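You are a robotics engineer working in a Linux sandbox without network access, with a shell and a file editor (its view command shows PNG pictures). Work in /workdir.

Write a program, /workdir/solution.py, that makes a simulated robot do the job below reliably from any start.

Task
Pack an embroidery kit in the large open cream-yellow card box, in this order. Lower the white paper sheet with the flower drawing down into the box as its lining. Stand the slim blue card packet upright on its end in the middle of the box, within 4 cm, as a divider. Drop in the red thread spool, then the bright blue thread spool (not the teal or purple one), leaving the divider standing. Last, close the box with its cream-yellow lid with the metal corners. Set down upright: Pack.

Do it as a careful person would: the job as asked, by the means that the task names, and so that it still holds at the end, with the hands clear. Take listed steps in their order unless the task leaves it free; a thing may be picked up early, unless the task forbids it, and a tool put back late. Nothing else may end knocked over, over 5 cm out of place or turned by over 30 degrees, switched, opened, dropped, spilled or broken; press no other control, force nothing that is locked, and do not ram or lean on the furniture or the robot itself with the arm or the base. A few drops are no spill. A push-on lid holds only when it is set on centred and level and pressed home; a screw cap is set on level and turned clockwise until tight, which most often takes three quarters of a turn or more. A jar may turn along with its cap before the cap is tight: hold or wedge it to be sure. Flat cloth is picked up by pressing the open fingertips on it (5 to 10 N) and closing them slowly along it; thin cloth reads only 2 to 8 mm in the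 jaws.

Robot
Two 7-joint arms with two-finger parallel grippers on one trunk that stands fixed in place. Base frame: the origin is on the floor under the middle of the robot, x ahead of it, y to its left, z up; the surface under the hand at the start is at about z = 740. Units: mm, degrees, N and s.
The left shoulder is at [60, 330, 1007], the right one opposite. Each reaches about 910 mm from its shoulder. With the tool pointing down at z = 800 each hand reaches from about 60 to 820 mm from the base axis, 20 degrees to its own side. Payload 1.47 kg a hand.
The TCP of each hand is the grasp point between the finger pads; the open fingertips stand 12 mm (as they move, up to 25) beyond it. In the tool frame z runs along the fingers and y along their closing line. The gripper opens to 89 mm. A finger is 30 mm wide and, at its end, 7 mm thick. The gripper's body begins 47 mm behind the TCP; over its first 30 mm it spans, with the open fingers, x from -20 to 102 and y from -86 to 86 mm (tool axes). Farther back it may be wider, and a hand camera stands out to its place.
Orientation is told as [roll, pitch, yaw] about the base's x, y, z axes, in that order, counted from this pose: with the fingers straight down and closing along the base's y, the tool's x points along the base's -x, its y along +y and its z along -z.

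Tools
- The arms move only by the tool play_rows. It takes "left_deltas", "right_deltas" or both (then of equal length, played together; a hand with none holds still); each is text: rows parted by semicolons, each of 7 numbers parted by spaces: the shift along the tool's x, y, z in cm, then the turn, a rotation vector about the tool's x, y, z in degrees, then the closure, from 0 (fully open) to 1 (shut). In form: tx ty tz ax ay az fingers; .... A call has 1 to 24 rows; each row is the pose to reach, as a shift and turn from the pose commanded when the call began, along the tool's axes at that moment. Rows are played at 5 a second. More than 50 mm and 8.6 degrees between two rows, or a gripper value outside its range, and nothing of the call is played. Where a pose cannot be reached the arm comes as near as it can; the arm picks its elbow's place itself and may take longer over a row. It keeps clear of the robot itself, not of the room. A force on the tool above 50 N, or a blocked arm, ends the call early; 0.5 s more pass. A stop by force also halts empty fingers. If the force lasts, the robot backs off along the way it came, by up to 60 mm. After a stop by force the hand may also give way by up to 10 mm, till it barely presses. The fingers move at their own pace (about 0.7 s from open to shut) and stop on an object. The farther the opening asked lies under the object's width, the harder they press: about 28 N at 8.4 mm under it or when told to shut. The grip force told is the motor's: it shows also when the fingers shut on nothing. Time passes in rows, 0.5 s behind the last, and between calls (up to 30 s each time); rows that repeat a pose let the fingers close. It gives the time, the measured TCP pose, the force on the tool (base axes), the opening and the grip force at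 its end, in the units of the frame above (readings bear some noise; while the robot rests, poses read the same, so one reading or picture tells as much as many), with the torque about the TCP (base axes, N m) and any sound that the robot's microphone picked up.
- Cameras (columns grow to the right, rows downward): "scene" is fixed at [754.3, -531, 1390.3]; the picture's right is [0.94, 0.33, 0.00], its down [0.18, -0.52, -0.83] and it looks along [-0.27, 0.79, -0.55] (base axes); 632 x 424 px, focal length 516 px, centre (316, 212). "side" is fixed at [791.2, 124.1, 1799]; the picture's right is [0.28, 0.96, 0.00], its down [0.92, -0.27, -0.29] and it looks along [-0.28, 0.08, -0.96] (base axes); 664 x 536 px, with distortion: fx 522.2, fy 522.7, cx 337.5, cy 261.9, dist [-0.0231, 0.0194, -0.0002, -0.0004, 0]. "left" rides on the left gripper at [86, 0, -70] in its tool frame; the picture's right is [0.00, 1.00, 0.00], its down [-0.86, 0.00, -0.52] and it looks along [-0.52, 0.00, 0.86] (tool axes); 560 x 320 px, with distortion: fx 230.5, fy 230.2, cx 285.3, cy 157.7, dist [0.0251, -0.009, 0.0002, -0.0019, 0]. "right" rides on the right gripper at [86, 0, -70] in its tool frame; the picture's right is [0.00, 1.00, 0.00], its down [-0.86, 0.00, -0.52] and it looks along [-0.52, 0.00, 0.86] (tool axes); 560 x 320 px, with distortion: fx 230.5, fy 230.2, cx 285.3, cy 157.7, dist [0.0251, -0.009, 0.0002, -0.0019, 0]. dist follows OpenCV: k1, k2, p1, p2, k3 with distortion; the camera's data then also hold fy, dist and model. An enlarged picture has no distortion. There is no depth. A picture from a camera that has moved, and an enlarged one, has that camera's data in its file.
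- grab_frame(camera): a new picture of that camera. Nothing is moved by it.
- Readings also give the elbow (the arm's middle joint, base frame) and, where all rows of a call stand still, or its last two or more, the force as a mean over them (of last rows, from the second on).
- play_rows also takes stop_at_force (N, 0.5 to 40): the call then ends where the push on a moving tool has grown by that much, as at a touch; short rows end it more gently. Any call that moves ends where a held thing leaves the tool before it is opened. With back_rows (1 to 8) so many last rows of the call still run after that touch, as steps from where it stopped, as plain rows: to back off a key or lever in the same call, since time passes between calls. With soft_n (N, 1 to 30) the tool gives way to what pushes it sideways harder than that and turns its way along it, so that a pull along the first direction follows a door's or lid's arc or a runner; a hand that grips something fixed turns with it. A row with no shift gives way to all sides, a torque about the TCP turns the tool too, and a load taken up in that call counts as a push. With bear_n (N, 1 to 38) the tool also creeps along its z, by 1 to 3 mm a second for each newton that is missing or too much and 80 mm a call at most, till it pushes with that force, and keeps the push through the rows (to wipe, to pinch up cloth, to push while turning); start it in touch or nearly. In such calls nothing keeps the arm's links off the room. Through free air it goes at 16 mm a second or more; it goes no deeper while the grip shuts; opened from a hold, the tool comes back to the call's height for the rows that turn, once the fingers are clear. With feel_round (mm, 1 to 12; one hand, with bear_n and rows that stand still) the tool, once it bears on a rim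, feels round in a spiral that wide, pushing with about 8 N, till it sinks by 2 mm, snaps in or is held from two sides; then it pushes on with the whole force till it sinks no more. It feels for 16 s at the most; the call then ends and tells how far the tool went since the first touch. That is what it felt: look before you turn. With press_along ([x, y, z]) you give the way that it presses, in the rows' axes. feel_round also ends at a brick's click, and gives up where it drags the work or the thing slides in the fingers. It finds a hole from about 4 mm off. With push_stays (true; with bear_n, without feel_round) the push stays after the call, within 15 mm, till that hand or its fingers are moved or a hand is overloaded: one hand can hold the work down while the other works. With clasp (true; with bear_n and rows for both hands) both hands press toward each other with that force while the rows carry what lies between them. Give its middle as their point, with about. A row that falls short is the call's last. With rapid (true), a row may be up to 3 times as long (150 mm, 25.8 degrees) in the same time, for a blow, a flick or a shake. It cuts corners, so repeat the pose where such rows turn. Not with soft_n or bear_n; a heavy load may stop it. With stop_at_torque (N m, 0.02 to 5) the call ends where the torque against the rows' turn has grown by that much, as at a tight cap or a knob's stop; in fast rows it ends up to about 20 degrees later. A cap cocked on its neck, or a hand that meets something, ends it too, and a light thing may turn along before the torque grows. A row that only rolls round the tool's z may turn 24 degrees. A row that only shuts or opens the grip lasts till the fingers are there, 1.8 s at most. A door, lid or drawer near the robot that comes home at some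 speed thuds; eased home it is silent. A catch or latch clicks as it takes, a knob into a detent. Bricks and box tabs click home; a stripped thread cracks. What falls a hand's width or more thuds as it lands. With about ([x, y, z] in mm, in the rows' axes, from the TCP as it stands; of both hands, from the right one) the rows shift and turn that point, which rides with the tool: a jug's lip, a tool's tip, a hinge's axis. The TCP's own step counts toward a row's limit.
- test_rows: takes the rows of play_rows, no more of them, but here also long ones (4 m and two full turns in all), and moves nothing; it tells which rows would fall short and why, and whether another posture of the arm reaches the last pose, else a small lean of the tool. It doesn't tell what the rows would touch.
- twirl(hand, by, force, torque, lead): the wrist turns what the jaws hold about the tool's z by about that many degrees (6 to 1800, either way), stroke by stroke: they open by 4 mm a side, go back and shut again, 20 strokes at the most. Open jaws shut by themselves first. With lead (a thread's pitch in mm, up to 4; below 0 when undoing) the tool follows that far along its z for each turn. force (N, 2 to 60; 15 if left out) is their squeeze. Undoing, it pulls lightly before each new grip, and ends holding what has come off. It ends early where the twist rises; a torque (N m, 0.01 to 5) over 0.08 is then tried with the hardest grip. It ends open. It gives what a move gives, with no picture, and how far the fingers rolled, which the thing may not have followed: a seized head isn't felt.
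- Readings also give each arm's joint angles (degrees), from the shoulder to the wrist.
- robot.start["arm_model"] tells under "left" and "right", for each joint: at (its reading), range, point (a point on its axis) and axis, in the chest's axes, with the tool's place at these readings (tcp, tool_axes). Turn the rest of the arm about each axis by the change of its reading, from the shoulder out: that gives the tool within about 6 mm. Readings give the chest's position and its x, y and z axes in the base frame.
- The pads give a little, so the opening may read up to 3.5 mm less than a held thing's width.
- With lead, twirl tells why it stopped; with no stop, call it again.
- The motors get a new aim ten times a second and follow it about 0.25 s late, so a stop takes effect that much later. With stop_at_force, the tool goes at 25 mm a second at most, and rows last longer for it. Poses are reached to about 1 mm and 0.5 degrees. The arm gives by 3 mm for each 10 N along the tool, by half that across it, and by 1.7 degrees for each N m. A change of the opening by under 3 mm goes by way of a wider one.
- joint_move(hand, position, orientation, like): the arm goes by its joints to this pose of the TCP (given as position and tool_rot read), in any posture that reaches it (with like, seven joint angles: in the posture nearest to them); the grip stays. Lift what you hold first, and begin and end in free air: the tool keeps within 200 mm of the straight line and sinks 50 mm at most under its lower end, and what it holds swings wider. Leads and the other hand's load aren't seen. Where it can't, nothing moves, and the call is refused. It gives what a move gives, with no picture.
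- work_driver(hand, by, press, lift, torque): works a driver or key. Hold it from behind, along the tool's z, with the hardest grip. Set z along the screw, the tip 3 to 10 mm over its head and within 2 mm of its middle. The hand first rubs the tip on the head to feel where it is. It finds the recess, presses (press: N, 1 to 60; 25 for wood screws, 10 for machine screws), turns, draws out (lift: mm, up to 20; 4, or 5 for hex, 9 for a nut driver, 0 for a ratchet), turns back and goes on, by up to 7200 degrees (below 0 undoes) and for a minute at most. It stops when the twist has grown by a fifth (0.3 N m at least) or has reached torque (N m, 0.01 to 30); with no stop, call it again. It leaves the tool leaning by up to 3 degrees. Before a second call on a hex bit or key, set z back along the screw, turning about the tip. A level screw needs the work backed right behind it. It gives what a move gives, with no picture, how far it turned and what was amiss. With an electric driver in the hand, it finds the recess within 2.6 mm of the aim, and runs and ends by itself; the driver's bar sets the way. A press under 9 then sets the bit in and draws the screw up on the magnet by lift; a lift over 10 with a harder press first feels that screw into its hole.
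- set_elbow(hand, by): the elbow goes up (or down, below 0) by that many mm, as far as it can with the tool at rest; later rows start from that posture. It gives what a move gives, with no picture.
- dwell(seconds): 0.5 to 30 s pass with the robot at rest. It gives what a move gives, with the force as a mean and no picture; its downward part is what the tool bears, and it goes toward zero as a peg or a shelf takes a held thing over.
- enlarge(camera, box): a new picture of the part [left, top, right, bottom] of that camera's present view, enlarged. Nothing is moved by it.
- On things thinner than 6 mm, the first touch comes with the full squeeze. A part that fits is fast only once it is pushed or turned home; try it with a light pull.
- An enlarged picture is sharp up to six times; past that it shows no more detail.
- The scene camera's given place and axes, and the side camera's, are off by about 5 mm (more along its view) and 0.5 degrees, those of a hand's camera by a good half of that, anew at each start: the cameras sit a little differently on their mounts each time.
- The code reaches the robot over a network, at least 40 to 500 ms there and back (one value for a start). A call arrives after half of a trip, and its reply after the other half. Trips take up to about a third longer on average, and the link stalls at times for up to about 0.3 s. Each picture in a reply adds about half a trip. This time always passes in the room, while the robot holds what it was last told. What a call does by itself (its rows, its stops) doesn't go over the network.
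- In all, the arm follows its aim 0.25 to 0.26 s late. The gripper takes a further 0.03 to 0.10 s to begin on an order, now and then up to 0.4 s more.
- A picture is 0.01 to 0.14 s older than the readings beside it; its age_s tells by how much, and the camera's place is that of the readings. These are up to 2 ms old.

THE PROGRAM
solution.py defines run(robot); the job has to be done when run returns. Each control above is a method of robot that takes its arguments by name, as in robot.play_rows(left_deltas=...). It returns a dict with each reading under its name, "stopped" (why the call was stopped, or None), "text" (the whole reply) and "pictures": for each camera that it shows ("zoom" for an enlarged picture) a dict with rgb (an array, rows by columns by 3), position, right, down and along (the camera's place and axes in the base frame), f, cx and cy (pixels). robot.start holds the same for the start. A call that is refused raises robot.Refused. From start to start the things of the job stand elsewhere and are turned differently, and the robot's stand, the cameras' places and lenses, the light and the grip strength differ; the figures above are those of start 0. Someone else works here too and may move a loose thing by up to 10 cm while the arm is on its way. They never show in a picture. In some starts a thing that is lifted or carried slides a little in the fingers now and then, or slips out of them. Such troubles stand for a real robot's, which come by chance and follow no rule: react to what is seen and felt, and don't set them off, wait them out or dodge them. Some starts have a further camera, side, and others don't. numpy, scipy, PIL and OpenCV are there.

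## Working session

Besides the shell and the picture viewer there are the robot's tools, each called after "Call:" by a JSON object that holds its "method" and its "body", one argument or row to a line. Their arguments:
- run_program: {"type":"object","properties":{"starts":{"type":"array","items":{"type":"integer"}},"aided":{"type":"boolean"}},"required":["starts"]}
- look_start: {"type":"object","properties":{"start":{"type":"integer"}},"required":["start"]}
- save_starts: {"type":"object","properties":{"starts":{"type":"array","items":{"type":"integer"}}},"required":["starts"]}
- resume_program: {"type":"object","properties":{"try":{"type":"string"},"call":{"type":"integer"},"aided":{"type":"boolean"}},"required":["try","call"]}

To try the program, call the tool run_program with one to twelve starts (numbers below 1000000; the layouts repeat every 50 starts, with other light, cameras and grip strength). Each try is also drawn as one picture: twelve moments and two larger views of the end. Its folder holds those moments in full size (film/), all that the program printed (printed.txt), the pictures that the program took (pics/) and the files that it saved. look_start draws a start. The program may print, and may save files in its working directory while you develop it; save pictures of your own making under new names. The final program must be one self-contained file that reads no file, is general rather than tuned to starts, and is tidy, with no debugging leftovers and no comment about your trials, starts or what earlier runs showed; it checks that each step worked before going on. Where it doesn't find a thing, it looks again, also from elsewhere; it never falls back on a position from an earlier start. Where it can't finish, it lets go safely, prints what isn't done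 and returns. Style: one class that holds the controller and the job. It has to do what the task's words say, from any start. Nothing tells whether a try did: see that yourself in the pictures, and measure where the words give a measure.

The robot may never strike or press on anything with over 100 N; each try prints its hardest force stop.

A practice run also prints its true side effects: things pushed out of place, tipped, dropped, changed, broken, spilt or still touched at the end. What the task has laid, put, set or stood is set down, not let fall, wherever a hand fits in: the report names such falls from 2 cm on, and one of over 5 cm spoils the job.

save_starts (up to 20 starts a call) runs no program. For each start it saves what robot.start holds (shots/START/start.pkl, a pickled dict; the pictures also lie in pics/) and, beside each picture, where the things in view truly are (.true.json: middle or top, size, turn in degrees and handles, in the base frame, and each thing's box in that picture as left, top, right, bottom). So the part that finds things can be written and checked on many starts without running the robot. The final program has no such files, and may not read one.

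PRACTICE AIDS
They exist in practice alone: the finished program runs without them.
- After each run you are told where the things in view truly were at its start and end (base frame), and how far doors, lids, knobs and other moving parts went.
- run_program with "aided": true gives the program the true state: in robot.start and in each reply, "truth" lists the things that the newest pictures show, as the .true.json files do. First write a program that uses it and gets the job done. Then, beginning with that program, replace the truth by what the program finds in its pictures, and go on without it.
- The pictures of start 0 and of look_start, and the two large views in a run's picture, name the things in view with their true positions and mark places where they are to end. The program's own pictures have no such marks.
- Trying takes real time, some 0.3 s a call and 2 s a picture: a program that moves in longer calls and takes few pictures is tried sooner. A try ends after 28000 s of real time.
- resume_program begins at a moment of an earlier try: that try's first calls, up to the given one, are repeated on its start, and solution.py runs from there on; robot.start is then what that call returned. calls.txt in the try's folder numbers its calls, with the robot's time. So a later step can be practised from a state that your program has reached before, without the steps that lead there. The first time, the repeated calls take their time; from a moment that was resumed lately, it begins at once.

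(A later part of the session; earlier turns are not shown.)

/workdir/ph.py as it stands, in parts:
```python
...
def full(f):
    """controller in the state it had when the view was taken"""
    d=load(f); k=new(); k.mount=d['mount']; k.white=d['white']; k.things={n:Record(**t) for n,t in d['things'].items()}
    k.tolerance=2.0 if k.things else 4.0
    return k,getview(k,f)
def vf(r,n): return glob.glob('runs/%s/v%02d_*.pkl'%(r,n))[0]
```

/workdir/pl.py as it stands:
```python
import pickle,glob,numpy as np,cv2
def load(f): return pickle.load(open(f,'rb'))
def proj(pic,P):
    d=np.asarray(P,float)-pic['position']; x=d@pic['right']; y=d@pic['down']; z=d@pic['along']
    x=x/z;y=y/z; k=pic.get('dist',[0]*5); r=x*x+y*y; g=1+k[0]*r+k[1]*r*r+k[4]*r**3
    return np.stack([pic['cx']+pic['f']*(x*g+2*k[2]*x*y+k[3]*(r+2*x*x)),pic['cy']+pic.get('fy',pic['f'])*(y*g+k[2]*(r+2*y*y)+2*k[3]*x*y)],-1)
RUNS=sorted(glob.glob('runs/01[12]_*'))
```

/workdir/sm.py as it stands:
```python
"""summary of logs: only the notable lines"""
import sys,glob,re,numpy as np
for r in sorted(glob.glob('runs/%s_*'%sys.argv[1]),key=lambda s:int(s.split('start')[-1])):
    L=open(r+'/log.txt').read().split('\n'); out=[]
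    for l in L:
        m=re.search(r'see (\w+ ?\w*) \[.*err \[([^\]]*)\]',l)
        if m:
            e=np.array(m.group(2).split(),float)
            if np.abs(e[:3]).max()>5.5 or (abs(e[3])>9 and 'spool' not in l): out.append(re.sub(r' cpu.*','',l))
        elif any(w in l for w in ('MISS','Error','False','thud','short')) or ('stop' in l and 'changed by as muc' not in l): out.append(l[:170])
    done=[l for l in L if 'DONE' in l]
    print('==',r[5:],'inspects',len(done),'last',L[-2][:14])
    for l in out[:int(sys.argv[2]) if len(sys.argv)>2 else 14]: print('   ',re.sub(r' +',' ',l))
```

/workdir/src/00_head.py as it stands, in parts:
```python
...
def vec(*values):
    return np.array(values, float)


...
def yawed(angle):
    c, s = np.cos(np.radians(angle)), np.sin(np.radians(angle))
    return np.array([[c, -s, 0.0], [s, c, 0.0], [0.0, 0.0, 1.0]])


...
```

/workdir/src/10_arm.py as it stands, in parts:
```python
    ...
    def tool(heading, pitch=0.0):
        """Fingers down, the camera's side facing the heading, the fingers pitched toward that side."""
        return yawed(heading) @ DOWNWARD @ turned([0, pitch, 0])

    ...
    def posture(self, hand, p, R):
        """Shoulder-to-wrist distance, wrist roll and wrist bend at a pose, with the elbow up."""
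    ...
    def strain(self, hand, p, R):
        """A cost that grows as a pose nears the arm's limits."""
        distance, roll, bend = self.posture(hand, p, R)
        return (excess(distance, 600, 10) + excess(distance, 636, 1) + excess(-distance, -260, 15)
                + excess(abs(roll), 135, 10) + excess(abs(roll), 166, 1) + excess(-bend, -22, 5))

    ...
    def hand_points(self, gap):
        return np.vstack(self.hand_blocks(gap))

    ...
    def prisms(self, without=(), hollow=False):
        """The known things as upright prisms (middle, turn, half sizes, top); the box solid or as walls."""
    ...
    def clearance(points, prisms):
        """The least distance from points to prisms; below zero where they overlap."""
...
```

Call:
{"method": "run_program", "body": {
  "starts": [33,34,35,36,37,38,19,22,25,39,32,23],
  "aided": true
}}

```text
start 33: the program ran to its end; ended at 330 s after 151 calls; force stops 0; side effects: none; picture: runs/045_start33/film.png
truly, at the start (base frame, mm): pattern sheet middle [430.0, 250.0, 740.0]; cream storage box middle [690.0, 121.0, 802.0], turned -97.0 degrees; bead pack middle [601.0, 440.0, 795.0], turned 35.0 degrees; cream storage box top [690.0, 121.0, 744.0], turned -97.0 degrees; thread spool middle [400.0, 400.0, 755.0], turned -105.0 degrees; thread spool middle [400.0, 480.0, 755.0], turned -105.0 degrees; cream storage box lid middle [380.0, -50.0, 835.0], turned 0.0 degrees; archive box lid middle [380.0, -50.0, 806.0], turned 0.0 degrees; archive box middle [380.0, -50.0, 778.0], turned 0.0 degrees
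truly, at the end (base frame, mm): pattern sheet middle [710.0, 113.0, 747.0]; cream storage box middle [697.0, 128.0, 802.0], turned -96.0 degrees; bead pack middle [698.0, 129.0, 799.0], turned 83.0 degrees; cream storage box top [697.0, 128.0, 744.0], turned -96.0 degrees; thread spool middle [783.0, 120.0, 759.0], turned 85.0 degrees; thread spool middle [614.0, 140.0, 759.0], turned 69.0 degrees; cream storage box lid middle [697.0, 128.0, 851.0], turned 84.0 degrees; lint roller middle [560.0, 660.0, 766.0], turned -85.0 degrees
truly, parts that move: teal iron dial turns from 0 (shut) to 270 (open) degrees: 0 at the start, 0 to 0 on the way, 0 at the end
end t 330.3 calls 151

start 34: the program ran to its end; ended at 319 s after 149 calls; force stops 0; side effects: none; picture: runs/045_start34/film.png
truly, at the start (base frame, mm): pattern sheet middle [380.0, 300.0, 740.0]; cream storage box middle [666.0, 186.0, 802.0], turned -176.0 degrees; bead pack middle [438.0, 657.0, 795.0], turned 4.0 degrees; cream storage box top [666.0, 186.0, 744.0], turned -176.0 degrees; thread spool middle [350.0, 450.0, 755.0], turned -105.0 degrees; thread spool middle [350.0, 530.0, 755.0], turned -105.0 degrees; cream storage box lid middle [330.0, 0.0, 835.0], turned 0.0 degrees; archive box lid middle [330.0, 0.0, 806.0], turned 0.0 degrees; archive box middle [330.0, 0.0, 778.0], turned 0.0 degrees
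truly, at the end (base frame, mm): pattern sheet middle [681.0, 186.0, 752.0]; cream storage box middle [674.0, 193.0, 802.0], turned -176.0 degrees; bead pack middle [674.0, 193.0, 800.0], turned 3.0 degrees; cream storage box top [674.0, 193.0, 744.0], turned -176.0 degrees; thread spool middle [681.0, 99.0, 759.0], turned 116.0 degrees; thread spool middle [668.0, 297.0, 759.0], turned 4.0 degrees; cream storage box lid middle [674.0, 194.0, 851.0], turned 4.0 degrees; lint roller middle [510.0, 710.0, 766.0], turned -85.0 degrees
truly, parts that move: teal iron dial turns from 0 (shut) to 270 (open) degrees: 0 at the start, 0 to 0 on the way, 0 at the end
end t 318.9 calls 149

start 35: the program ran to its end; ended at 339 s after 145 calls; force stops 0; side effects: none; picture: runs/045_start35/film.png
truly, at the start (base frame, mm): pattern sheet middle [380.0, 250.0, 740.0]; cream storage box middle [611.0, 161.0, 802.0], turned 4.0 degrees; bead pack middle [432.0, 576.0, 795.0], turned 69.0 degrees; cream storage box top [611.0, 161.0, 744.0], turned 4.0 degrees; thread spool middle [350.0, 400.0, 755.0], turned -105.0 degrees; thread spool middle [350.0, 480.0, 755.0], turned -105.0 degrees; cream storage box lid middle [330.0, -50.0, 835.0], turned 0.0 degrees; archive box lid middle [330.0, -50.0, 806.0], turned 0.0 degrees; archive box middle [330.0, -50.0, 778.0], turned 0.0 degrees; lint roller middle [510.0, 660.0, 766.0], turned -85.0 degrees
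truly, at the end (base frame, mm): pattern sheet middle [627.0, 160.0, 748.0]; cream storage box middle [620.0, 168.0, 802.0], turned 3.0 degrees; bead pack middle [620.0, 163.0, 800.0], turned 7.0 degrees; cream storage box top [620.0, 168.0, 744.0], turned 3.0 degrees; thread spool middle [571.0, 269.0, 759.0], turned 20.0 degrees; thread spool middle [653.0, 89.0, 759.0], turned -11.0 degrees; cream storage box lid middle [620.0, 168.0, 851.0], turned 3.0 degrees; lint roller middle [510.0, 660.0, 766.0], turned -85.0 degrees; sponge middle [600.0, 610.0, 756.0]
truly, parts that move: teal iron dial turns from 0 (shut) to 270 (open) degrees: 0 at the start, 0 to 0 on the way, 0 at the end
end t 339.1 calls 145

start 36: the program ran to its end; ended at 330 s after 142 calls; force stops 0; side effects: none; picture: runs/045_start36/film.png
truly, at the start (base frame, mm): pattern sheet middle [480.0, 250.0, 740.0]; cream storage box middle [722.0, 145.0, 802.0], turned 179.0 degrees; bead pack middle [542.0, 538.0, 795.0], turned -124.0 degrees; cream storage box top [722.0, 145.0, 744.0], turned 179.0 degrees; thread spool middle [450.0, 400.0, 755.0], turned -105.0 degrees; thread spool middle [450.0, 480.0, 755.0], turned -105.0 degrees; cream storage box lid middle [430.0, -50.0, 835.0], turned 0.0 degrees; archive box lid middle [430.0, -50.0, 806.0], turned 0.0 degrees; archive box middle [430.0, -50.0, 778.0], turned 0.0 degrees
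truly, at the end (base frame, mm): pattern sheet middle [719.0, 143.0, 746.0]; cream storage box middle [733.0, 152.0, 802.0], turned 178.0 degrees; bead pack middle [733.0, 150.0, 799.0], turned 178.0 degrees; cream storage box top [733.0, 152.0, 744.0], turned 178.0 degrees; thread spool middle [701.0, 253.0, 759.0], turned 15.0 degrees; thread spool middle [699.0, 74.0, 759.0], turned 76.0 degrees; cream storage box lid middle [733.0, 151.0, 851.0], turned -2.0 degrees; lint roller middle [610.0, 660.0, 766.0], turned -85.0 degrees
truly, parts that move: teal iron dial turns from 0 (shut) to 270 (open) degrees: 0 at the start, 0 to 0 on the way, 0 at the end
end t 330.1 calls 142

start 37: the program ran to its end; ended at 326 s after 147 calls; force stops 0; side effects: none; picture: runs/045_start37/film.png
truly, at the start (base frame, mm): pattern sheet middle [380.0, 300.0, 740.0]; cream storage box middle [655.0, 189.0, 802.0], turned 166.0 degrees; bead pack middle [533.0, 474.0, 795.0], turned 121.0 degrees; cream storage box top [655.0, 189.0, 744.0], turned 166.0 degrees; thread spool middle [350.0, 450.0, 755.0], turned -105.0 degrees; thread spool middle [350.0, 530.0, 755.0], turned -105.0 degrees; cream storage box lid middle [330.0, 0.0, 835.0], turned 0.0 degrees; archive box lid middle [330.0, 0.0, 806.0], turned 0.0 degrees; archive box middle [330.0, 0.0, 778.0], turned 0.0 degrees; lint roller middle [510.0, 710.0, 766.0], turned -85.0 degrees
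truly, at the end (base frame, mm): pattern sheet middle [649.0, 186.0, 746.0]; cream storage box middle [664.0, 193.0, 802.0], turned 166.0 degrees; bead pack middle [665.0, 193.0, 799.0], turned 166.0 degrees; cream storage box top [664.0, 193.0, 744.0], turned 166.0 degrees; thread spool middle [640.0, 101.0, 759.0], turned -14.0 degrees; thread spool middle [688.0, 295.0, 759.0], turned -14.0 degrees; cream storage box lid middle [665.0, 194.0, 851.0], turned -14.0 degrees; copier power key middle [670.0, -675.0, 880.0], slid to -0.0 (shut 0.0, open 2.0); lint roller middle [510.0, 710.0, 766.0], turned -85.0 degrees; copy key middle [670.0, -710.0, 880.0], slid to -0.0 (shut 0.0, open 2.0); order card middle [660.0, -525.0, 740.0], turned -90.0 degrees
truly, parts that move: copier power key slides from 0 (shut) to 2 (open) mm: -0 at the start, -0 to -0 on the way, -0 at the end; copy key slides from 0 (shut) to 2 (open) mm: -0 at the start, -0 to -0 on the way, -0 at the end; teal iron dial turns from 0 (shut) to 270 (open) degrees: 0 at the start, 0 to 0 on the way, 0 at the end
end t 325.9 calls 147

start 38: the program ran to its end; ended at 627 s after 296 calls; force stops 0; side effects: none; picture: runs/045_start38/film.png
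truly, at the start (base frame, mm): pattern sheet middle [480.0, 250.0, 740.0]; cream storage box middle [740.0, 170.0, 802.0], turned 0.0 degrees; bead pack middle [584.0, 254.0, 795.0], turned 164.0 degrees; cream storage box top [740.0, 170.0, 744.0], turned 0.0 degrees; thread spool middle [450.0, 400.0, 755.0], turned -105.0 degrees; thread spool middle [450.0, 480.0, 755.0], turned -105.0 degrees; cream storage box lid middle [430.0, -50.0, 835.0], turned 0.0 degrees; archive box lid middle [430.0, -50.0, 806.0], turned 0.0 degrees; archive box middle [430.0, -50.0, 778.0], turned 0.0 degrees
truly, at the end (base frame, mm): pattern sheet middle [756.0, 171.0, 754.0]; cream storage box middle [751.0, 176.0, 802.0], turned 0.0 degrees; bead pack middle [752.0, 173.0, 800.0], turned 0.0 degrees; cream storage box top [751.0, 176.0, 744.0], turned 0.0 degrees; thread spool middle [720.0, 93.0, 759.0], turned 15.0 degrees; thread spool middle [755.0, 276.0, 759.0], turned -15.0 degrees; cream storage box lid middle [750.0, 176.0, 851.0], turned 0.0 degrees; lint roller middle [610.0, 660.0, 766.0], turned -85.0 degrees
truly, parts that move: teal iron dial turns from 0 (shut) to 270 (open) degrees: 0 at the start, 0 to 0 on the way, 0 at the end
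end t 626.8 calls 296

start 19: the program ran to its end; ended at 338 s after 153 calls; force stops 0; side effects: none; picture: runs/045_start19/film.png
truly, at the start (base frame, mm): pattern sheet middle [430.0, 250.0, 740.0]; cream storage box middle [687.0, 123.0, 802.0], turned 89.0 degrees; bead pack middle [656.0, 317.0, 795.0], turned 34.0 degrees; cream storage box top [687.0, 123.0, 744.0], turned 89.0 degrees; thread spool middle [400.0, 400.0, 755.0], turned -105.0 degrees; thread spool middle [400.0, 480.0, 755.0], turned -105.0 degrees; cream storage box lid middle [380.0, -50.0, 835.0], turned 0.0 degrees; archive box lid middle [380.0, -50.0, 806.0], turned 0.0 degrees; archive box middle [380.0, -50.0, 778.0], turned 0.0 degrees
truly, at the end (base frame, mm): pattern sheet middle [700.0, 110.0, 747.0]; cream storage box middle [692.0, 128.0, 802.0], turned 88.0 degrees; bead pack middle [693.0, 128.0, 800.0], turned 89.0 degrees; cream storage box top [692.0, 128.0, 744.0], turned 88.0 degrees; thread spool middle [594.0, 130.0, 759.0], turned 103.0 degrees; thread spool middle [778.0, 128.0, 759.0], turned -91.0 degrees; cream storage box lid middle [691.0, 128.0, 851.0], turned -92.0 degrees; lint roller middle [560.0, 660.0, 766.0], turned -85.0 degrees
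truly, parts that move: teal iron dial turns from 0 (shut) to 270 (open) degrees: 0 at the start, 0 to 0 on the way, 0 at the end
end t 337.7 calls 153

start 22: the program ran to its end; ended at 325 s after 143 calls; force stops 0; side effects: none; picture: runs/045_start22/film.png
truly, at the start (base frame, mm): pattern sheet middle [430.0, 200.0, 740.0]; cream storage box middle [698.0, 75.0, 802.0], turned 168.0 degrees; bead pack middle [502.0, 465.0, 795.0], turned -144.0 degrees; cream storage box top [698.0, 75.0, 744.0], turned 168.0 degrees; thread spool middle [400.0, 350.0, 755.0], turned -105.0 degrees; thread spool middle [400.0, 430.0, 755.0], turned -105.0 degrees; cream storage box lid middle [380.0, -100.0, 835.0], turned 0.0 degrees; archive box lid middle [380.0, -100.0, 806.0], turned 0.0 degrees; archive box middle [380.0, -100.0, 778.0], turned 0.0 degrees
truly, at the end (base frame, mm): pattern sheet middle [692.0, 71.0, 748.0]; cream storage box middle [708.0, 79.0, 802.0], turned 168.0 degrees; bead pack middle [702.0, 78.0, 799.0], turned 168.0 degrees; cream storage box top [708.0, 79.0, 744.0], turned 168.0 degrees; thread spool middle [697.0, 184.0, 759.0], turned -13.0 degrees; thread spool middle [663.0, 5.0, 759.0], turned 3.0 degrees; cream storage box lid middle [708.0, 79.0, 851.0], turned -12.0 degrees; lint roller middle [560.0, 610.0, 766.0], turned -85.0 degrees; sponge middle [650.0, 560.0, 756.0]
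truly, parts that move: teal iron dial turns from 0 (shut) to 270 (open) degrees: 0 at the start, 0 to 0 on the way, 0 at the end
end t 324.7 calls 143

start 25: the program ran to its end; ended at 367 s after 166 calls; force stops 0; side effects: none; picture: runs/045_start25/film.png
truly, at the start (base frame, mm): pattern sheet middle [380.0, 300.0, 740.0]; cream storage box middle [631.0, 185.0, 802.0], turned 85.0 degrees; bead pack middle [465.0, 464.0, 795.0], turned -135.0 degrees; cream storage box top [631.0, 185.0, 744.0], turned 85.0 degrees; thread spool middle [350.0, 450.0, 755.0], turned -105.0 degrees; thread spool middle [350.0, 530.0, 755.0], turned -105.0 degrees; cream storage box lid middle [330.0, 0.0, 835.0], turned 0.0 degrees; archive box lid middle [330.0, 0.0, 806.0], turned 0.0 degrees; lint roller middle [510.0, 710.0, 766.0], turned -85.0 degrees; archive box middle [330.0, 0.0, 778.0], turned 0.0 degrees
truly, at the end (base frame, mm): pattern sheet middle [644.0, 169.0, 746.0]; cream storage box middle [635.0, 190.0, 802.0], turned 86.0 degrees; bead pack middle [637.0, 190.0, 799.0], turned -95.0 degrees; cream storage box top [635.0, 190.0, 744.0], turned 86.0 degrees; thread spool middle [737.0, 182.0, 759.0], turned -95.0 degrees; thread spool middle [541.0, 196.0, 759.0], turned 86.0 degrees; cream storage box lid middle [635.0, 190.0, 851.0], turned 86.0 degrees; lint roller middle [510.0, 710.0, 766.0], turned -85.0 degrees
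truly, parts that move: teal iron dial turns from 0 (shut) to 270 (open) degrees: 0 at the start, 0 to 0 on the way, 0 at the end
end t 366.5 calls 166

start 39: the program ran to its end; ended at 397 s after 191 calls; force stops 0; side effects: none; picture: runs/045_start39/film.png
truly, at the start (base frame, mm): pattern sheet middle [430.0, 250.0, 740.0]; cream storage box middle [679.0, 150.0, 802.0], turned 162.0 degrees; bead pack middle [652.0, 388.0, 795.0], turned 68.0 degrees; cream storage box top [679.0, 150.0, 744.0], turned 162.0 degrees; thread spool middle [400.0, 400.0, 755.0], turned -105.0 degrees; thread spool middle [400.0, 480.0, 755.0], turned -105.0 degrees; cream storage box lid middle [380.0, -50.0, 835.0], turned 0.0 degrees; archive box lid middle [380.0, -50.0, 806.0], turned 0.0 degrees; lint roller middle [560.0, 660.0, 766.0], turned -85.0 degrees; archive box middle [380.0, -50.0, 778.0], turned 0.0 degrees; sponge middle [650.0, 610.0, 756.0]
truly, at the end (base frame, mm): pattern sheet middle [669.0, 142.0, 746.0]; cream storage box middle [689.0, 151.0, 802.0], turned 163.0 degrees; bead pack middle [688.0, 152.0, 799.0], turned -17.0 degrees; cream storage box top [689.0, 151.0, 744.0], turned 163.0 degrees; thread spool middle [661.0, 57.0, 759.0], turned -17.0 degrees; thread spool middle [720.0, 247.0, 759.0], turned -17.0 degrees; cream storage box lid middle [689.0, 152.0, 851.0], turned -18.0 degrees; lint roller middle [560.0, 660.0, 766.0], turned -85.0 degrees
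truly, parts that move: teal iron dial turns from 0 (shut) to 270 (open) degrees: 0 at the start, 0 to 0 on the way, 0 at the end
end t 396.7 calls 191

start 32: the program ran to its end; ended at 353 s after 148 calls; force stops 0; side effects: none; picture: runs/045_start32/film.png
truly, at the start (base frame, mm): pattern sheet middle [430.0, 300.0, 740.0]; cream storage box middle [661.0, 222.0, 802.0], turned 175.0 degrees; bead pack middle [573.0, 502.0, 795.0], turned -92.0 degrees; cream storage box top [661.0, 222.0, 744.0], turned 175.0 degrees; thread spool middle [400.0, 450.0, 755.0], turned -105.0 degrees; thread spool middle [400.0, 530.0, 755.0], turned -105.0 degrees; cream storage box lid middle [380.0, 0.0, 835.0], turned 0.0 degrees; archive box lid middle [380.0, 0.0, 806.0], turned 0.0 degrees; archive box middle [380.0, 0.0, 778.0], turned 0.0 degrees; lint roller middle [560.0, 710.0, 766.0], turned -85.0 degrees
truly, at the end (base frame, mm): pattern sheet middle [656.0, 216.0, 746.0]; cream storage box middle [670.0, 227.0, 802.0], turned 176.0 degrees; bead pack middle [669.0, 227.0, 799.0], turned 174.0 degrees; cream storage box top [670.0, 227.0, 744.0], turned 176.0 degrees; thread spool middle [691.0, 125.0, 759.0], turned -4.0 degrees; thread spool middle [629.0, 126.0, 759.0], turned -4.0 degrees; cream storage box lid middle [670.0, 227.0, 851.0], turned -5.0 degrees; lint roller middle [560.0, 710.0, 766.0], turned -85.0 degrees
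truly, parts that move: teal iron dial turns from 0 (shut) to 270 (open) degrees: 0 at the start, 0 to 0 on the way, 0 at the end
end t 352.8 calls 148

start 23: the program ran to its end; ended at 386 s after 179 calls; force stops 0; side effects: none; picture: runs/045_start23/film.png
truly, at the start (base frame, mm): pattern sheet middle [380.0, 300.0, 740.0]; cream storage box middle [639.0, 251.0, 802.0], turned 88.0 degrees; bead pack middle [302.0, 361.0, 795.0], turned 106.0 degrees; cream storage box top [639.0, 251.0, 744.0], turned 88.0 degrees; thread spool middle [350.0, 450.0, 755.0], turned -105.0 degrees; thread spool middle [350.0, 530.0, 755.0], turned -105.0 degrees; cream storage box lid middle [330.0, 0.0, 835.0], turned 0.0 degrees; archive box lid middle [330.0, 0.0, 806.0], turned 0.0 degrees; archive box middle [330.0, 0.0, 778.0], turned 0.0 degrees
truly, at the end (base frame, mm): pattern sheet middle [654.0, 242.0, 749.0]; cream storage box middle [645.0, 257.0, 802.0], turned 88.0 degrees; bead pack middle [649.0, 258.0, 800.0], turned 88.0 degrees; cream storage box top [645.0, 257.0, 744.0], turned 88.0 degrees; thread spool middle [732.0, 255.0, 759.0], turned -92.0 degrees; thread spool middle [551.0, 259.0, 759.0], turned -92.0 degrees; cream storage box lid middle [645.0, 257.0, 851.0], turned 88.0 degrees; lint roller middle [510.0, 710.0, 766.0], turned -85.0 degrees
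truly, parts that move: teal iron dial turns from 0 (shut) to 270 (open) degrees: 0 at the start, 0 to 0 on the way, 0 at the end
end t 385.5 calls 179
```

```bash
cd /workdir; python3 sm.py 045 8; for d in runs/045_*; do echo -n "${d#runs/045_start}: "; grep "TRUE sheet" $d/log.txt | tail -3 | awk '{printf "%s z%s h%s | ", $2, $7,$NF}'; grep " pinch " $d/log.txt | grep -v plan | awk '{printf "%s %s", $5,$6}'; echo; done; cat sv.py
```

```text
== 045_start19 inspects 4 last  334.6 #152 se
     20.5 #10 see box [1, 2, 3] [692.7 124.7 802. ] 90 m 0.76 s 0.77 err [5.7 1.7 0. 0.8]
     161.4 #64 MISS box [12]
     220.7 #86 MISS box [16]
     323.4 #146 stop stopped in row 3 (left hand): the held thing left the tool; the comman [695.8 267.4 862.8] [ 1. 0.1 -0.4] open 64.0
== 045_start22 inspects 4 last  321.3 #142 se
     159.2 #64 MISS box [12]
== 045_start23 inspects 4 last  382.2 #178 se
     20.3 #9 MISS packet [1, 2, 3]
     31.2 #12 MISS packet [4]
     36.6 #16 MISS packet [5]
     42.9 #20 MISS packet [6]
     47.2 #24 MISS packet [7]
     51.4 #28 MISS packet [8]
     55.6 #32 MISS packet [9]
     60.0 #36 MISS packet [10]
== 045_start25 inspects 4 last  363.9 #165 se
     34.8 #12 see red spool [1, 2, 3] [363.7 452.3 768. ] 13 m 0.69 s 1.0 err [ 13.7 2.3 13. -10.9]
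     163.0 #66 MISS box [13]
     351.9 #159 stop stopped in row 4 (right hand): the held thing left the tool; the comma [649.3 329.6 863. ] [-0.8 0.7 0.4] open 63.9
== 045_start32 inspects 4 last  350.0 #147 se
     120.8 #43 MISS box [9]
     175.9 #65 MISS box [13]
     234.7 #87 MISS box [17]
== 045_start33 inspects 4 last  326.6 #150 se
     159.8 #62 MISS box [12]
     214.1 #85 MISS box [16]
     315.4 #144 stop stopped in row 4 (right hand): the held thing left the tool; the comma [710.9 265. 867.5] [-0.1 0.4 -0.3] open 63.6
== 045_start34 inspects 4 last  316.4 #148 se
     34.4 #12 MISS red spool [1, 2, 3]
     156.9 #66 MISS box [13]
     209.4 #88 MISS box [17]
== 045_start35 inspects 4 last  336.0 #144 se
     21.6 #9 MISS packet [1, 2, 3]
     35.1 #12 MISS red spool [1, 2, 3]
     37.8 #14 MISS blue spool [1, 2, 3]
     167.6 #66 MISS box [14]
== 045_start36 inspects 4 last  326.2 #141 se
     161.0 #62 MISS box [12]
== 045_start37 inspects 4 last  323.2 #146 se
     34.6 #12 see red spool [1, 2, 3] [358. 454.6 768. ] 11 m 0.68 s 0.9 err [ 8. 4.6 13. -13.4]
     157.0 #65 MISS box [13]
     215.4 #87 MISS box [17]
     242.8 #99 see blue spool [19] [679.2 286.3 772. ] 83 m 0.71 s 1.0 err [-0.8 -4.7 13. 58.5]
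== 045_start38 inspects 10 last  623.9 #295 se
     96.8 #37 MISS packet [8]
     124.1 #53 MISS packet [11]
     129.6 #57 MISS packet [12]
     211.7 #93 stop stopped in row 11 (left hand): the held thing left the tool; the comma [458.1 220. 947.9] [-0.4 -0.6 1.7] open 0.0
     211.7 #93 text heard: thud
     217.0 #96 MISS packet [18]
     220.4 #99 MISS packet [19]
     255.4 #116 stop stopped in row 7 (left hand): the held thing left the tool; the comman [460.8 220.6 873.9] [ 0.4 -0.8 0.6] open 0.0
== 045_start39 inspects 4 last  393.8 #190 se
     19.4 #9 MISS packet [1, 2, 3]
     33.6 #12 MISS packet [4]
     37.8 #16 MISS packet [5]
     43.9 #20 MISS packet [6]
     49.2 #24 MISS packet [7]
     54.3 #28 MISS packet [8]
     59.2 #32 MISS packet [9]
     63.4 #36 MISS packet [10]
19: #29 z744. h30.0 | #30 z744. h19.0 | #135 z744. h19.0 | True 1.3
22: #30 z744. h22.0 | #50 z744. h27.0 | #127 z744. h27.0 | True 1.8
23: #75 z750. h22.0 | #77 z744. h26.0 | #162 z744. h26.0 | True 1.6
25: #29 z744. h20.0 | #46 z744. h16.0 | #149 z744. h16.0 | True 1.5
32: #29 z744. h20.0 | #49 z744. h15.0 | #132 z744. h15.0 | True 1.5
33: #29 z744.] h22.0 | #46 z744. h16.0 | #133 z744. h15.0 | True 1.7
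34: #50 z751. h30.0 | #74 z744. h40.0 | #133 z744. h40.0 | True 1.6
35: #50 z746. h31.0 | #52 z744. h22.0 | #129 z744. h22.0 | True 1.8
36: #29 z744. h17.0 | #124 z744. h16.0 | #125 z744. h16.0 | True 1.5
37: #27 z744. h31.0 | #28 z744. h17.0 | #131 z744. h16.0 | True 1.6
38: #202 z746. h36.0 | #278 z746. h36.0 | #279 z746. h36.0 | True 1.7
39: #69 z744. h19.0 | #93 z744.] h14.0 | #175 z744. h15.0 | True 1.4
"""sv.py run:view[,view..] ... : draw views with masks and the believed outlines"""
from ph import *
ims=[]; masks=('box','packet','red spool','blue spool') if '-m' in sys.argv else ()
for a in sys.argv[1:]:
    if a[0]=='-': continue
    r,ns=a.split(':'); r=r.replace('_','_start')
    for n in ns.split(','):
        k,v=full(vf(r,int(n))); ims.append(draw(k,v,[(n,t) for n,t in k.things.items() if n!='sheet'] if '-n' not in sys.argv else [],masks=masks,size=(480,274) if '-l' not in sys.argv else (700,400)))
mont(ims,3 if '-l' not in sys.argv else 2)
```

```bash
cd /workdir; for s in 34 35 23; do echo == $s; grep -E "TRUE (sheet|packet)|set the packet|lined|see packet" runs/045_start$s/log.txt | cut -c1-140 | sed -n '8,40p' | tail -14; done; python3 sv.py -n 045_34:10,14,18,22 045_35:15 045_23:22
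```

```text
== 34
 105.8 #43    TRUE packet [438. 660. 795.] 5.0 tilt 0
 108.9 #45    TRUE packet [437. 660. 946.] 5.0 tilt 0
 108.9 #45  plan set the packet down [667.1 187.9 849. ] head 4 lean 0 gap 0 cost 0.0 room 48.04 cpu 0.0
 113.7 #46    TRUE packet [669. 189. 943.] 4.0 tilt 0
 115.0 #48    TRUE packet [666. 187. 907.] 3.0 tilt 0
 119.8 #49    TRUE packet [665. 188. 802.] 3.0 tilt 0
 121.3 #50    TRUE sheet [676.5 173.5 751. ] 25.51 tilt 30.0
 121.3 #50    TRUE packet [666. 188. 799.] 3.0 tilt 0
 129.8 #56 see packet [11] [667.  190.4 799. ] 184 m 0.86 s 1.0 err [ 1.   2.4 -1.   0.6] cpu 0.52
 176.1 #74    TRUE sheet [677.  172.5 744. ] 26.3 tilt 40.0
 183.2 #78 see packet [15] [667.4 187.7 799. ] 184 m 0.87 s 1.0 err [ 1.4  1.7 -1.   0.8] cpu 0.41
 236.3 #100 see packet [19] [667.2 187.6 799. ] 184 m 0.87 s 1.0 err [ 1.2  1.6 -1.   0.8] cpu 0.47
 294.0 #133    TRUE sheet [684.2 179.2 744. ] 26.17 tilt 40.0
 294.0 #133    TRUE packet [673. 193. 800.] 3.0 tilt 2
== 35
 117.4 #45    TRUE packet [432. 575. 954.] 69.0 tilt 1
 117.4 #45  plan set the packet down [608.7 161.4 849. ] head 3 lean 0 gap 0 cost 0.0 room 48.04 cpu 0.0
 122.1 #46    TRUE packet [611. 162. 951.] 3.0 tilt 0
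 123.9 #48    TRUE packet [610. 160. 917.] 3.0 tilt 0
 129.1 #49    TRUE packet [611. 160. 811.] 3.0 tilt 0
 132.0 #50    TRUE sheet [620.  150.8 746. ] 15.49 tilt 31.0
 132.0 #50    TRUE packet [611. 160. 799.] 3.0 tilt 1
 135.4 #52    TRUE sheet [618.2 152.  744. ] 20.93 tilt 22.0
 135.4 #52    TRUE packet [612. 157. 800.] 5.0 tilt 2
 140.7 #56 see packet [12] [611.6 156.4 799. ] 185 m 0.85 s 1.0 err [-0.4 -0.6 -1.   0.1] cpu 0.45
 200.0 #78 see packet [16] [611.6 156.2 799. ] 185 m 0.86 s 1.0 err [-0.4 -0.8 -1.   0. ] cpu 0.49
 250.5 #97 see packet [19] [610.1 153.8 799. ] 186 m 0.85 s 1.0 err [-0.9 -2.2 -1.   0.4] cpu 0.48
 311.6 #129    TRUE sheet [626.2 158.8 744. ] 21.21 tilt 22.0
 311.6 #129    TRUE packet [619. 163. 800.] 7.0 tilt 2
== 23
 138.6 #65 see packet [15] [303.6 360.7 795. ] 106 m 0.85 s 1.0 err [ 1.6 -0.3  0.   0.3] cpu 0.71
 151.5 #70    TRUE packet [303. 360. 953.] 107.0 tilt 1
 151.5 #70  plan set the packet down [641.2 247.7 849. ] head 88 lean 20 gap 0 cost 0.0 room 51.0 cpu 0.0
 155.2 #71    TRUE packet [642. 250. 954.] 88.0 tilt 1
 156.8 #73    TRUE packet [640. 253. 916.] 87.0 tilt 0
 161.9 #74    TRUE packet [640. 252. 813.] 88.0 tilt 0
 165.0 #75    TRUE sheet [649.8 234.2 750. ] 84.43 tilt 22.0
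 165.0 #75    TRUE packet [641. 251. 799.] 88.0 tilt 0
 169.2 #77    TRUE sheet [649.2 234.  744. ] 85.04 tilt 26.0
 176.4 #81 see packet [17] [645.7 250.8 799. ] 87 m 0.82 s 1.0 err [ 3.7 -0.2 -1.  -1.1] cpu 0.61
 237.8 #107 see packet [22] [647.3 251.1 799. ] 88 m 0.87 s 1.0 err [ 3.3  0.1 -1.  -0.2] cpu 0.46
 286.9 #126 see packet [25] [647.7 251.4 799. ] 87 m 0.84 s 1.0 err [ 3.7  0.4 -1.  -1.2] cpu 0.41
 356.9 #162    TRUE sheet [655.8 241.  744. ] 86.21 tilt 26.0
 356.9 #162    TRUE packet [650. 258. 800.] 88.0 tilt 3
```

View /workdir/m.png

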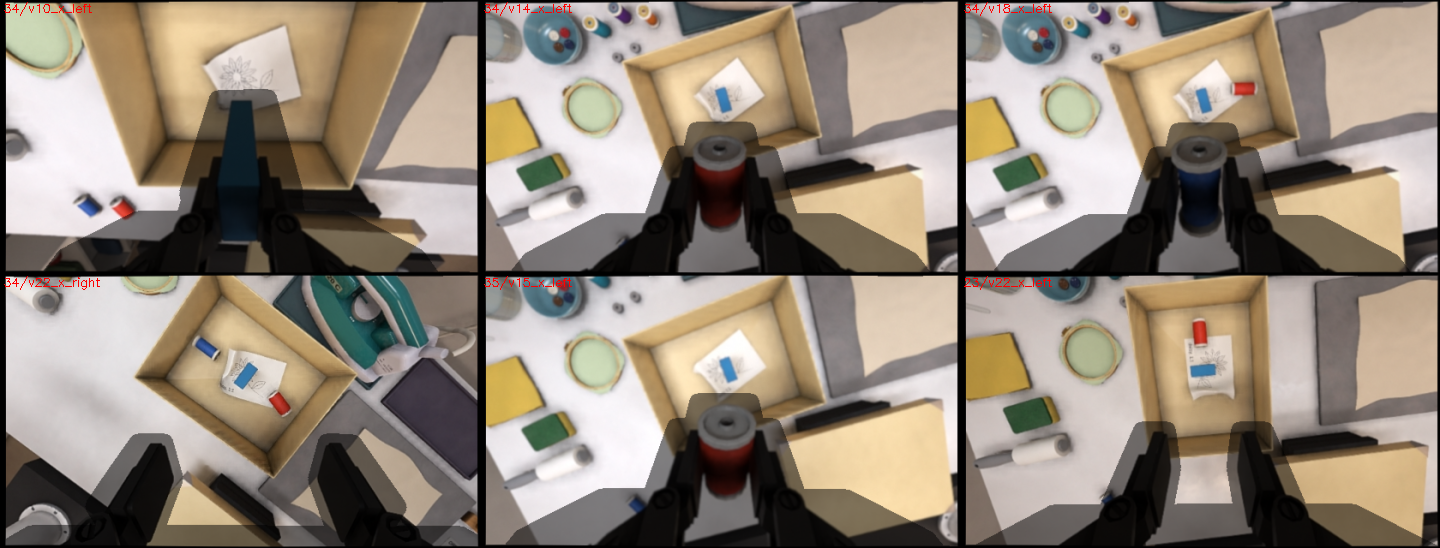

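```bash
cd /workdir; for s in 34 35; do echo == $s; sed -n '/plan pinch/,/lined/p' runs/045_start$s/log.txt | cut -c1-130 ; done; grep -h "plan lower the sheet" runs/045_*/log.txt | cut -c40-130; for d in runs/045_*; do grep "TRUE packet" $d/log.txt | tail -1 | awk '{printf "%s ", $NF}'; done
```

```text
== 34
  39.4 #16  plan pinch the sheet [374.9 361.8 760.8] head 5 lean 0 gap 66 cost 1.73 room 24.58 cpu 0.01
  44.2 #20 see sheet [6] [378.7 301.8 740. ] 3 m 0.64 s 1.0 err [-1.3  2.   0.  -1.2] cpu 1.83
  53.7 #23   stop stopped in row 5 (left hand): the force on the tool changed by as much [376.4 361.4 760.5] [-0.2  0.5  0.9] open
  59.5 #25    TRUE sheet [412.  321.5 742. ] 23.7 tilt 42.0
  61.1 #26    TRUE sheet [410.  320.8 755. ] 23.16 tilt 46.0
  61.1 #26 pinch 66 True 1.6
  64.1 #27    TRUE sheet [409.8 321.2 987. ] 23.61 tilt 46.0
  64.1 #27  plan lower the sheet into the box [649.2 227.1 781. ] head 4 lean 0 gap None cost 1.84 room 17.0 cpu 0.03
  68.2 #28    TRUE sheet [683.5 186.2 988. ] 24.31 tilt 46.0
  68.2 #29 see box [7] [667.6 188.1 802. ] 4 m 0.65 s 0.31 err [ 1.6  2.1  0.  -0.1] cpu 0.08
  70.2 #30    TRUE sheet [687.8 123.  926. ] 24.16 tilt 47.0
  75.8 #31    TRUE sheet [685.2 164.5 813. ] 24.73 tilt 47.0
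  79.0 #32    TRUE sheet [685.  187.2 755. ] 24.58 tilt 45.0
  82.3 #33    TRUE sheet [679.5 176.  749. ] 25.46 tilt 28.0
  89.6 #37 see box [8] [667.1 187.9 802. ] 4 m 0.84 s 0.82 err [ 1.1  1.9  0.  -0.1] cpu 0.06
  89.6 #37 lined True
== 35
  39.7 #16  plan pinch the sheet [371.9 311.1 760.8] head 11 lean 0 gap 66 cost 9.67 room 15.7 cpu 0.03
  45.0 #20 see sheet [7] [377.5 249.8 740. ] 3 m 0.61 s 1.0 err [-2.5  0.   0.  -1.5] cpu 1.6
  55.1 #23   stop stopped in row 5 (left hand): the force on the tool changed by as much [374.4 309.9 760.6] [-0.9  0.1  1.8] open
  67.5 #25    TRUE sheet [381.  265.5 742. ] 4.35 tilt 38.0
  69.3 #26    TRUE sheet [380. 263. 740.] 10.73 tilt 37.0
  69.3 #26 pinch 66 True 1.8
  72.5 #27    TRUE sheet [375.5 285.5 893. ] 17.32 tilt 117.0
  72.5 #27  plan lower the sheet into the box [599.2 200.1 782.6] head 18 lean 7 gap None cost 2.18 room 17.64 cpu 0.04
  76.4 #28    TRUE sheet [611.  176.2 900. ] 25.53 tilt 114.0
  76.4 #29 see box [8] [609.4 159.6 802. ] 3 m 0.74 s 0.47 err [-1.6 -1.4  0.  -0.7] cpu 0.09
  78.9 #30    TRUE sheet [632.8 112.8 838. ] 25.65 tilt 116.0
  84.5 #31    TRUE sheet [621.2 146.5 744. ] 23.55 tilt 100.0
  88.0 #32    TRUE sheet [616. 154. 744.] 19.93 tilt 39.0
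  91.2 #33    TRUE sheet [619.2 151.8 744. ] 19.0 tilt 31.0
  98.7 #37 see box [9] [608.7 161.4 802. ] 3 m 0.7 s 0.8 err [-2.3  0.4  0.  -0.7] cpu 0.07
  98.7 #37 lined True
he box [649.6 109.8 781. ] head 90 lean 0 gap None cost 1.84 room 17.0 cpu 0.03
he box [691.9 115.3 781. ] head -12 lean 0 gap None cost 1.84 room 17.0 cpu 0.04
he box [600.9 237.6 781. ] head 88 lean 0 gap None cost 1.84 room 17.0 cpu 0.04
he box [591.  172.2 781. ] head 85 lean 0 gap None cost 1.84 room 17.0 cpu 0.04
he box [649.1 262.5 781. ] head -4 lean 0 gap None cost 1.84 room 17.0 cpu 0.04
he box [651.  110.8 781. ] head 83 lean 0 gap None cost 1.84 room 17.0 cpu 0.02
he box [649.2 227.1 781. ] head 4 lean 0 gap None cost 1.84 room 17.0 cpu 0.03
he box [599.2 200.1 782.6] head 18 lean 7 gap None cost 2.18 room 17.64 cpu 0.04
he box [707.9 184.7 781. ] head -1 lean 0 gap None cost 1.84 room 17.0 cpu 0.03
he box [650.5 232.4 781. ] head -14 lean 0 gap None cost 1.84 room 17.0 cpu 0.04
he box [727.9 209.  781. ] head 0 lean 0 gap None cost 1.93 room 17.0 cpu 0.03
he box [678.5 192.8 781. ] head -18 lean 0 gap None cost 1.84 room 17.0 cpu 0.04
2 0 3 0 0 0 2 2 0 0 2 0 
```

```bash
cd /workdir; cat ph.py | head -40; python3 - <<'E'
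from ph import *
np.set_printoptions(precision=1,suppress=True)
for s,n in ((35,7),(34,6)):
    k,v=full(vf('045_start%d'%s,n)); S=k.things['sheet']
    for edge,side,skew,shift in product((1,),(1,-1),(0,8),(0,8,-8)):
        o=S.yaw+90*edge; p=S.p+yawed(o)@vec(74-47+33,shift,21); R=k.tool(o+skew-90*side)
        print(s,side,skew,shift,np.array(k.posture('left',p,R)),round(k.strain('left',p,R),1),round(k.clearance(p+k.hand_points(66)@R.T,k.prisms()),1))
    print({n:t.p for n,t in k.things.items()})
E
```

```text
import glob,pickle,time,sys,numpy as np,cv2
exec(''.join(open(f).read() for f in sorted(glob.glob('/workdir/src/*.py'))),globals())
from pl import load
np.set_printoptions(precision=1,suppress=True,linewidth=200)
ST=load('/workdir/shots/0/start.pkl')
def new(): return KitPacker(Record(start=ST))
def getview(k,f):
    d=load(f); k.carrying=d.get("carrying", "x" if "_box_" in f else None)
    d=load(f); k.state.update(d['state']); v=k.view(d['cam'],d['pic']); v.truth={n:Record(**t) for n,t in d['truth'].items()}; v.tag=f.split('_start')[-1][:-4]; v.state=d['state']; return v
def files(r,pat): return sorted(glob.glob(r+'/v*_'+pat+'*.pkl'))
RUNS=sorted(glob.glob('runs/01[12]_*'))
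def err(t,T,per=180): return np.r_[t.p-T.p,wrapped(t.yaw-T.yaw,per)]
def draw(k,v,things=(),size=(480,274),masks=('box','packet','red spool','blue spool','sheet')):
    im=(v.rgb*(0.5+0.5*v.free[...,None]))[:,:,::-1].astype(np.uint8).copy()
    for n,c in zip(('box','packet','red spool','blue spool','sheet'),((0,200,0),(255,255,0),(255,0,255),(0,255,255),(0,0,255))):
        if n in masks:
            m=k.layer(v,n)>0.5; im[m]=(im[m]*0.4+np.array(c)*0.6).astype(np.uint8)
    for n,t in things:
        for u in k.project(v,t.p+k.outline(v,n,t)[0]@t.R.T): cv2.circle(im,tuple(np.round(u).astype(int)),1,(0,0,255),-1)
    im=cv2.resize(im,size,interpolation=cv2.INTER_AREA); cv2.putText(im,v.tag,(3,12),0,0.4,(0,0,255),1); return im
def mont(ims,n):
    while len(ims)%n: ims.append(ims[0]*0)
    cv2.imwrite('/workdir/m.png',np.vstack([np.hstack(ims[i:i+n]) for i in range(0,len(ims),n)]))
def full(f):
    """controller in the state it had when the view was taken"""
    d=load(f); k=new(); k.mount=d['mount']; k.white=d['white']; k.things={n:Record(**t) for n,t in d['things'].items()}
    k.tolerance=2.0 if k.things else 4.0
    return k,getview(k,f)
def vf(r,n): return glob.glob('runs/%s/v%02d_*.pkl'%(r,n))[0]
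35 1 0 0 [236.4   6.7  20.6] 2.5 2.5
35 1 0 8 [228.5   6.8  20.3] 4.5 10.5
35 1 0 -8 [244.4   6.5  20.9] 1.1 0.1
35 1 8 0 [236.4  14.7  20.6] 2.5 15.7
35 1 8 8 [228.5  14.8  20.3] 4.5 18.3
35 1 8 -8 [244.4  14.5  20.9] 1.1 14.9
35 -1 0 0 [ 236.4 -173.3   20.6] 71.2 23.4
35 -1 0 8 [ 228.5 -173.2   20.3] 70.5 22.3
35 -1 0 -8 [ 244.4 -173.5   20.9] 72.4 24.8
35 -1 8 0 [ 236.4 -165.3   20.6] 11.8 23.2
35 -1 8 8 [ 228.5 -165.2   20.3] 13.6 22.1
35 -1 8 -8 [ 244.4 -165.5   20.9] 10.4 24.6
{'box': array([608.8, 161.1, 802. ]), 'lid': array([326.9, -48.3, 835. ]), 'sheet': array([375.3, 251.2, 740. ]), 'packet': array([430.6, 577.7, 795. ]), 'red spool': array([349. , 399.8, 755. ]), 'blue spool': array([348.8, 479.3, 755. ])}
34 1 0 0 [240.6  -0.9  20.7] 1.7 24.7
34 1 0 8 [232.6  -0.9  20.5] 3.4 23.4
34 1 0 -8 [248.6  -0.9  21.1] 0.6 26.2
34 1 8 0 [240.6   7.1  20.7] 1.7 24.6
34 1 8 8 [232.6   7.1  20.5] 3.4 23.3
34 1 8 -8 [248.6   7.1  21.1] 0.6 26.1
34 -1 0 0 [240.6 179.1  20.7] 193.4 24.7
34 -1 0 8 [232.6 179.1  20.5] 194.5 23.4
34 -1 0 -8 [248.6 179.1  21.1] 192.9 26.2
34 -1 8 0 [ 240.6 -172.9   20.7] 63.4 24.6
34 -1 8 8 [ 232.6 -172.9   20.5] 65.4 23.3
34 -1 8 -8 [ 248.6 -172.9   21.1] 62.0 26.1
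{'box': array([666.9, 188.2, 802. ]), 'lid': array([330.5,   1.7, 835. ]), 'sheet': array([380.1, 302. , 740. ]), 'packet': array([435.9, 659.3, 795. ]), 'red spool': array([349.9, 452.7, 755. ]), 'blue spool': array([348.3, 532.7, 755. ])}
```

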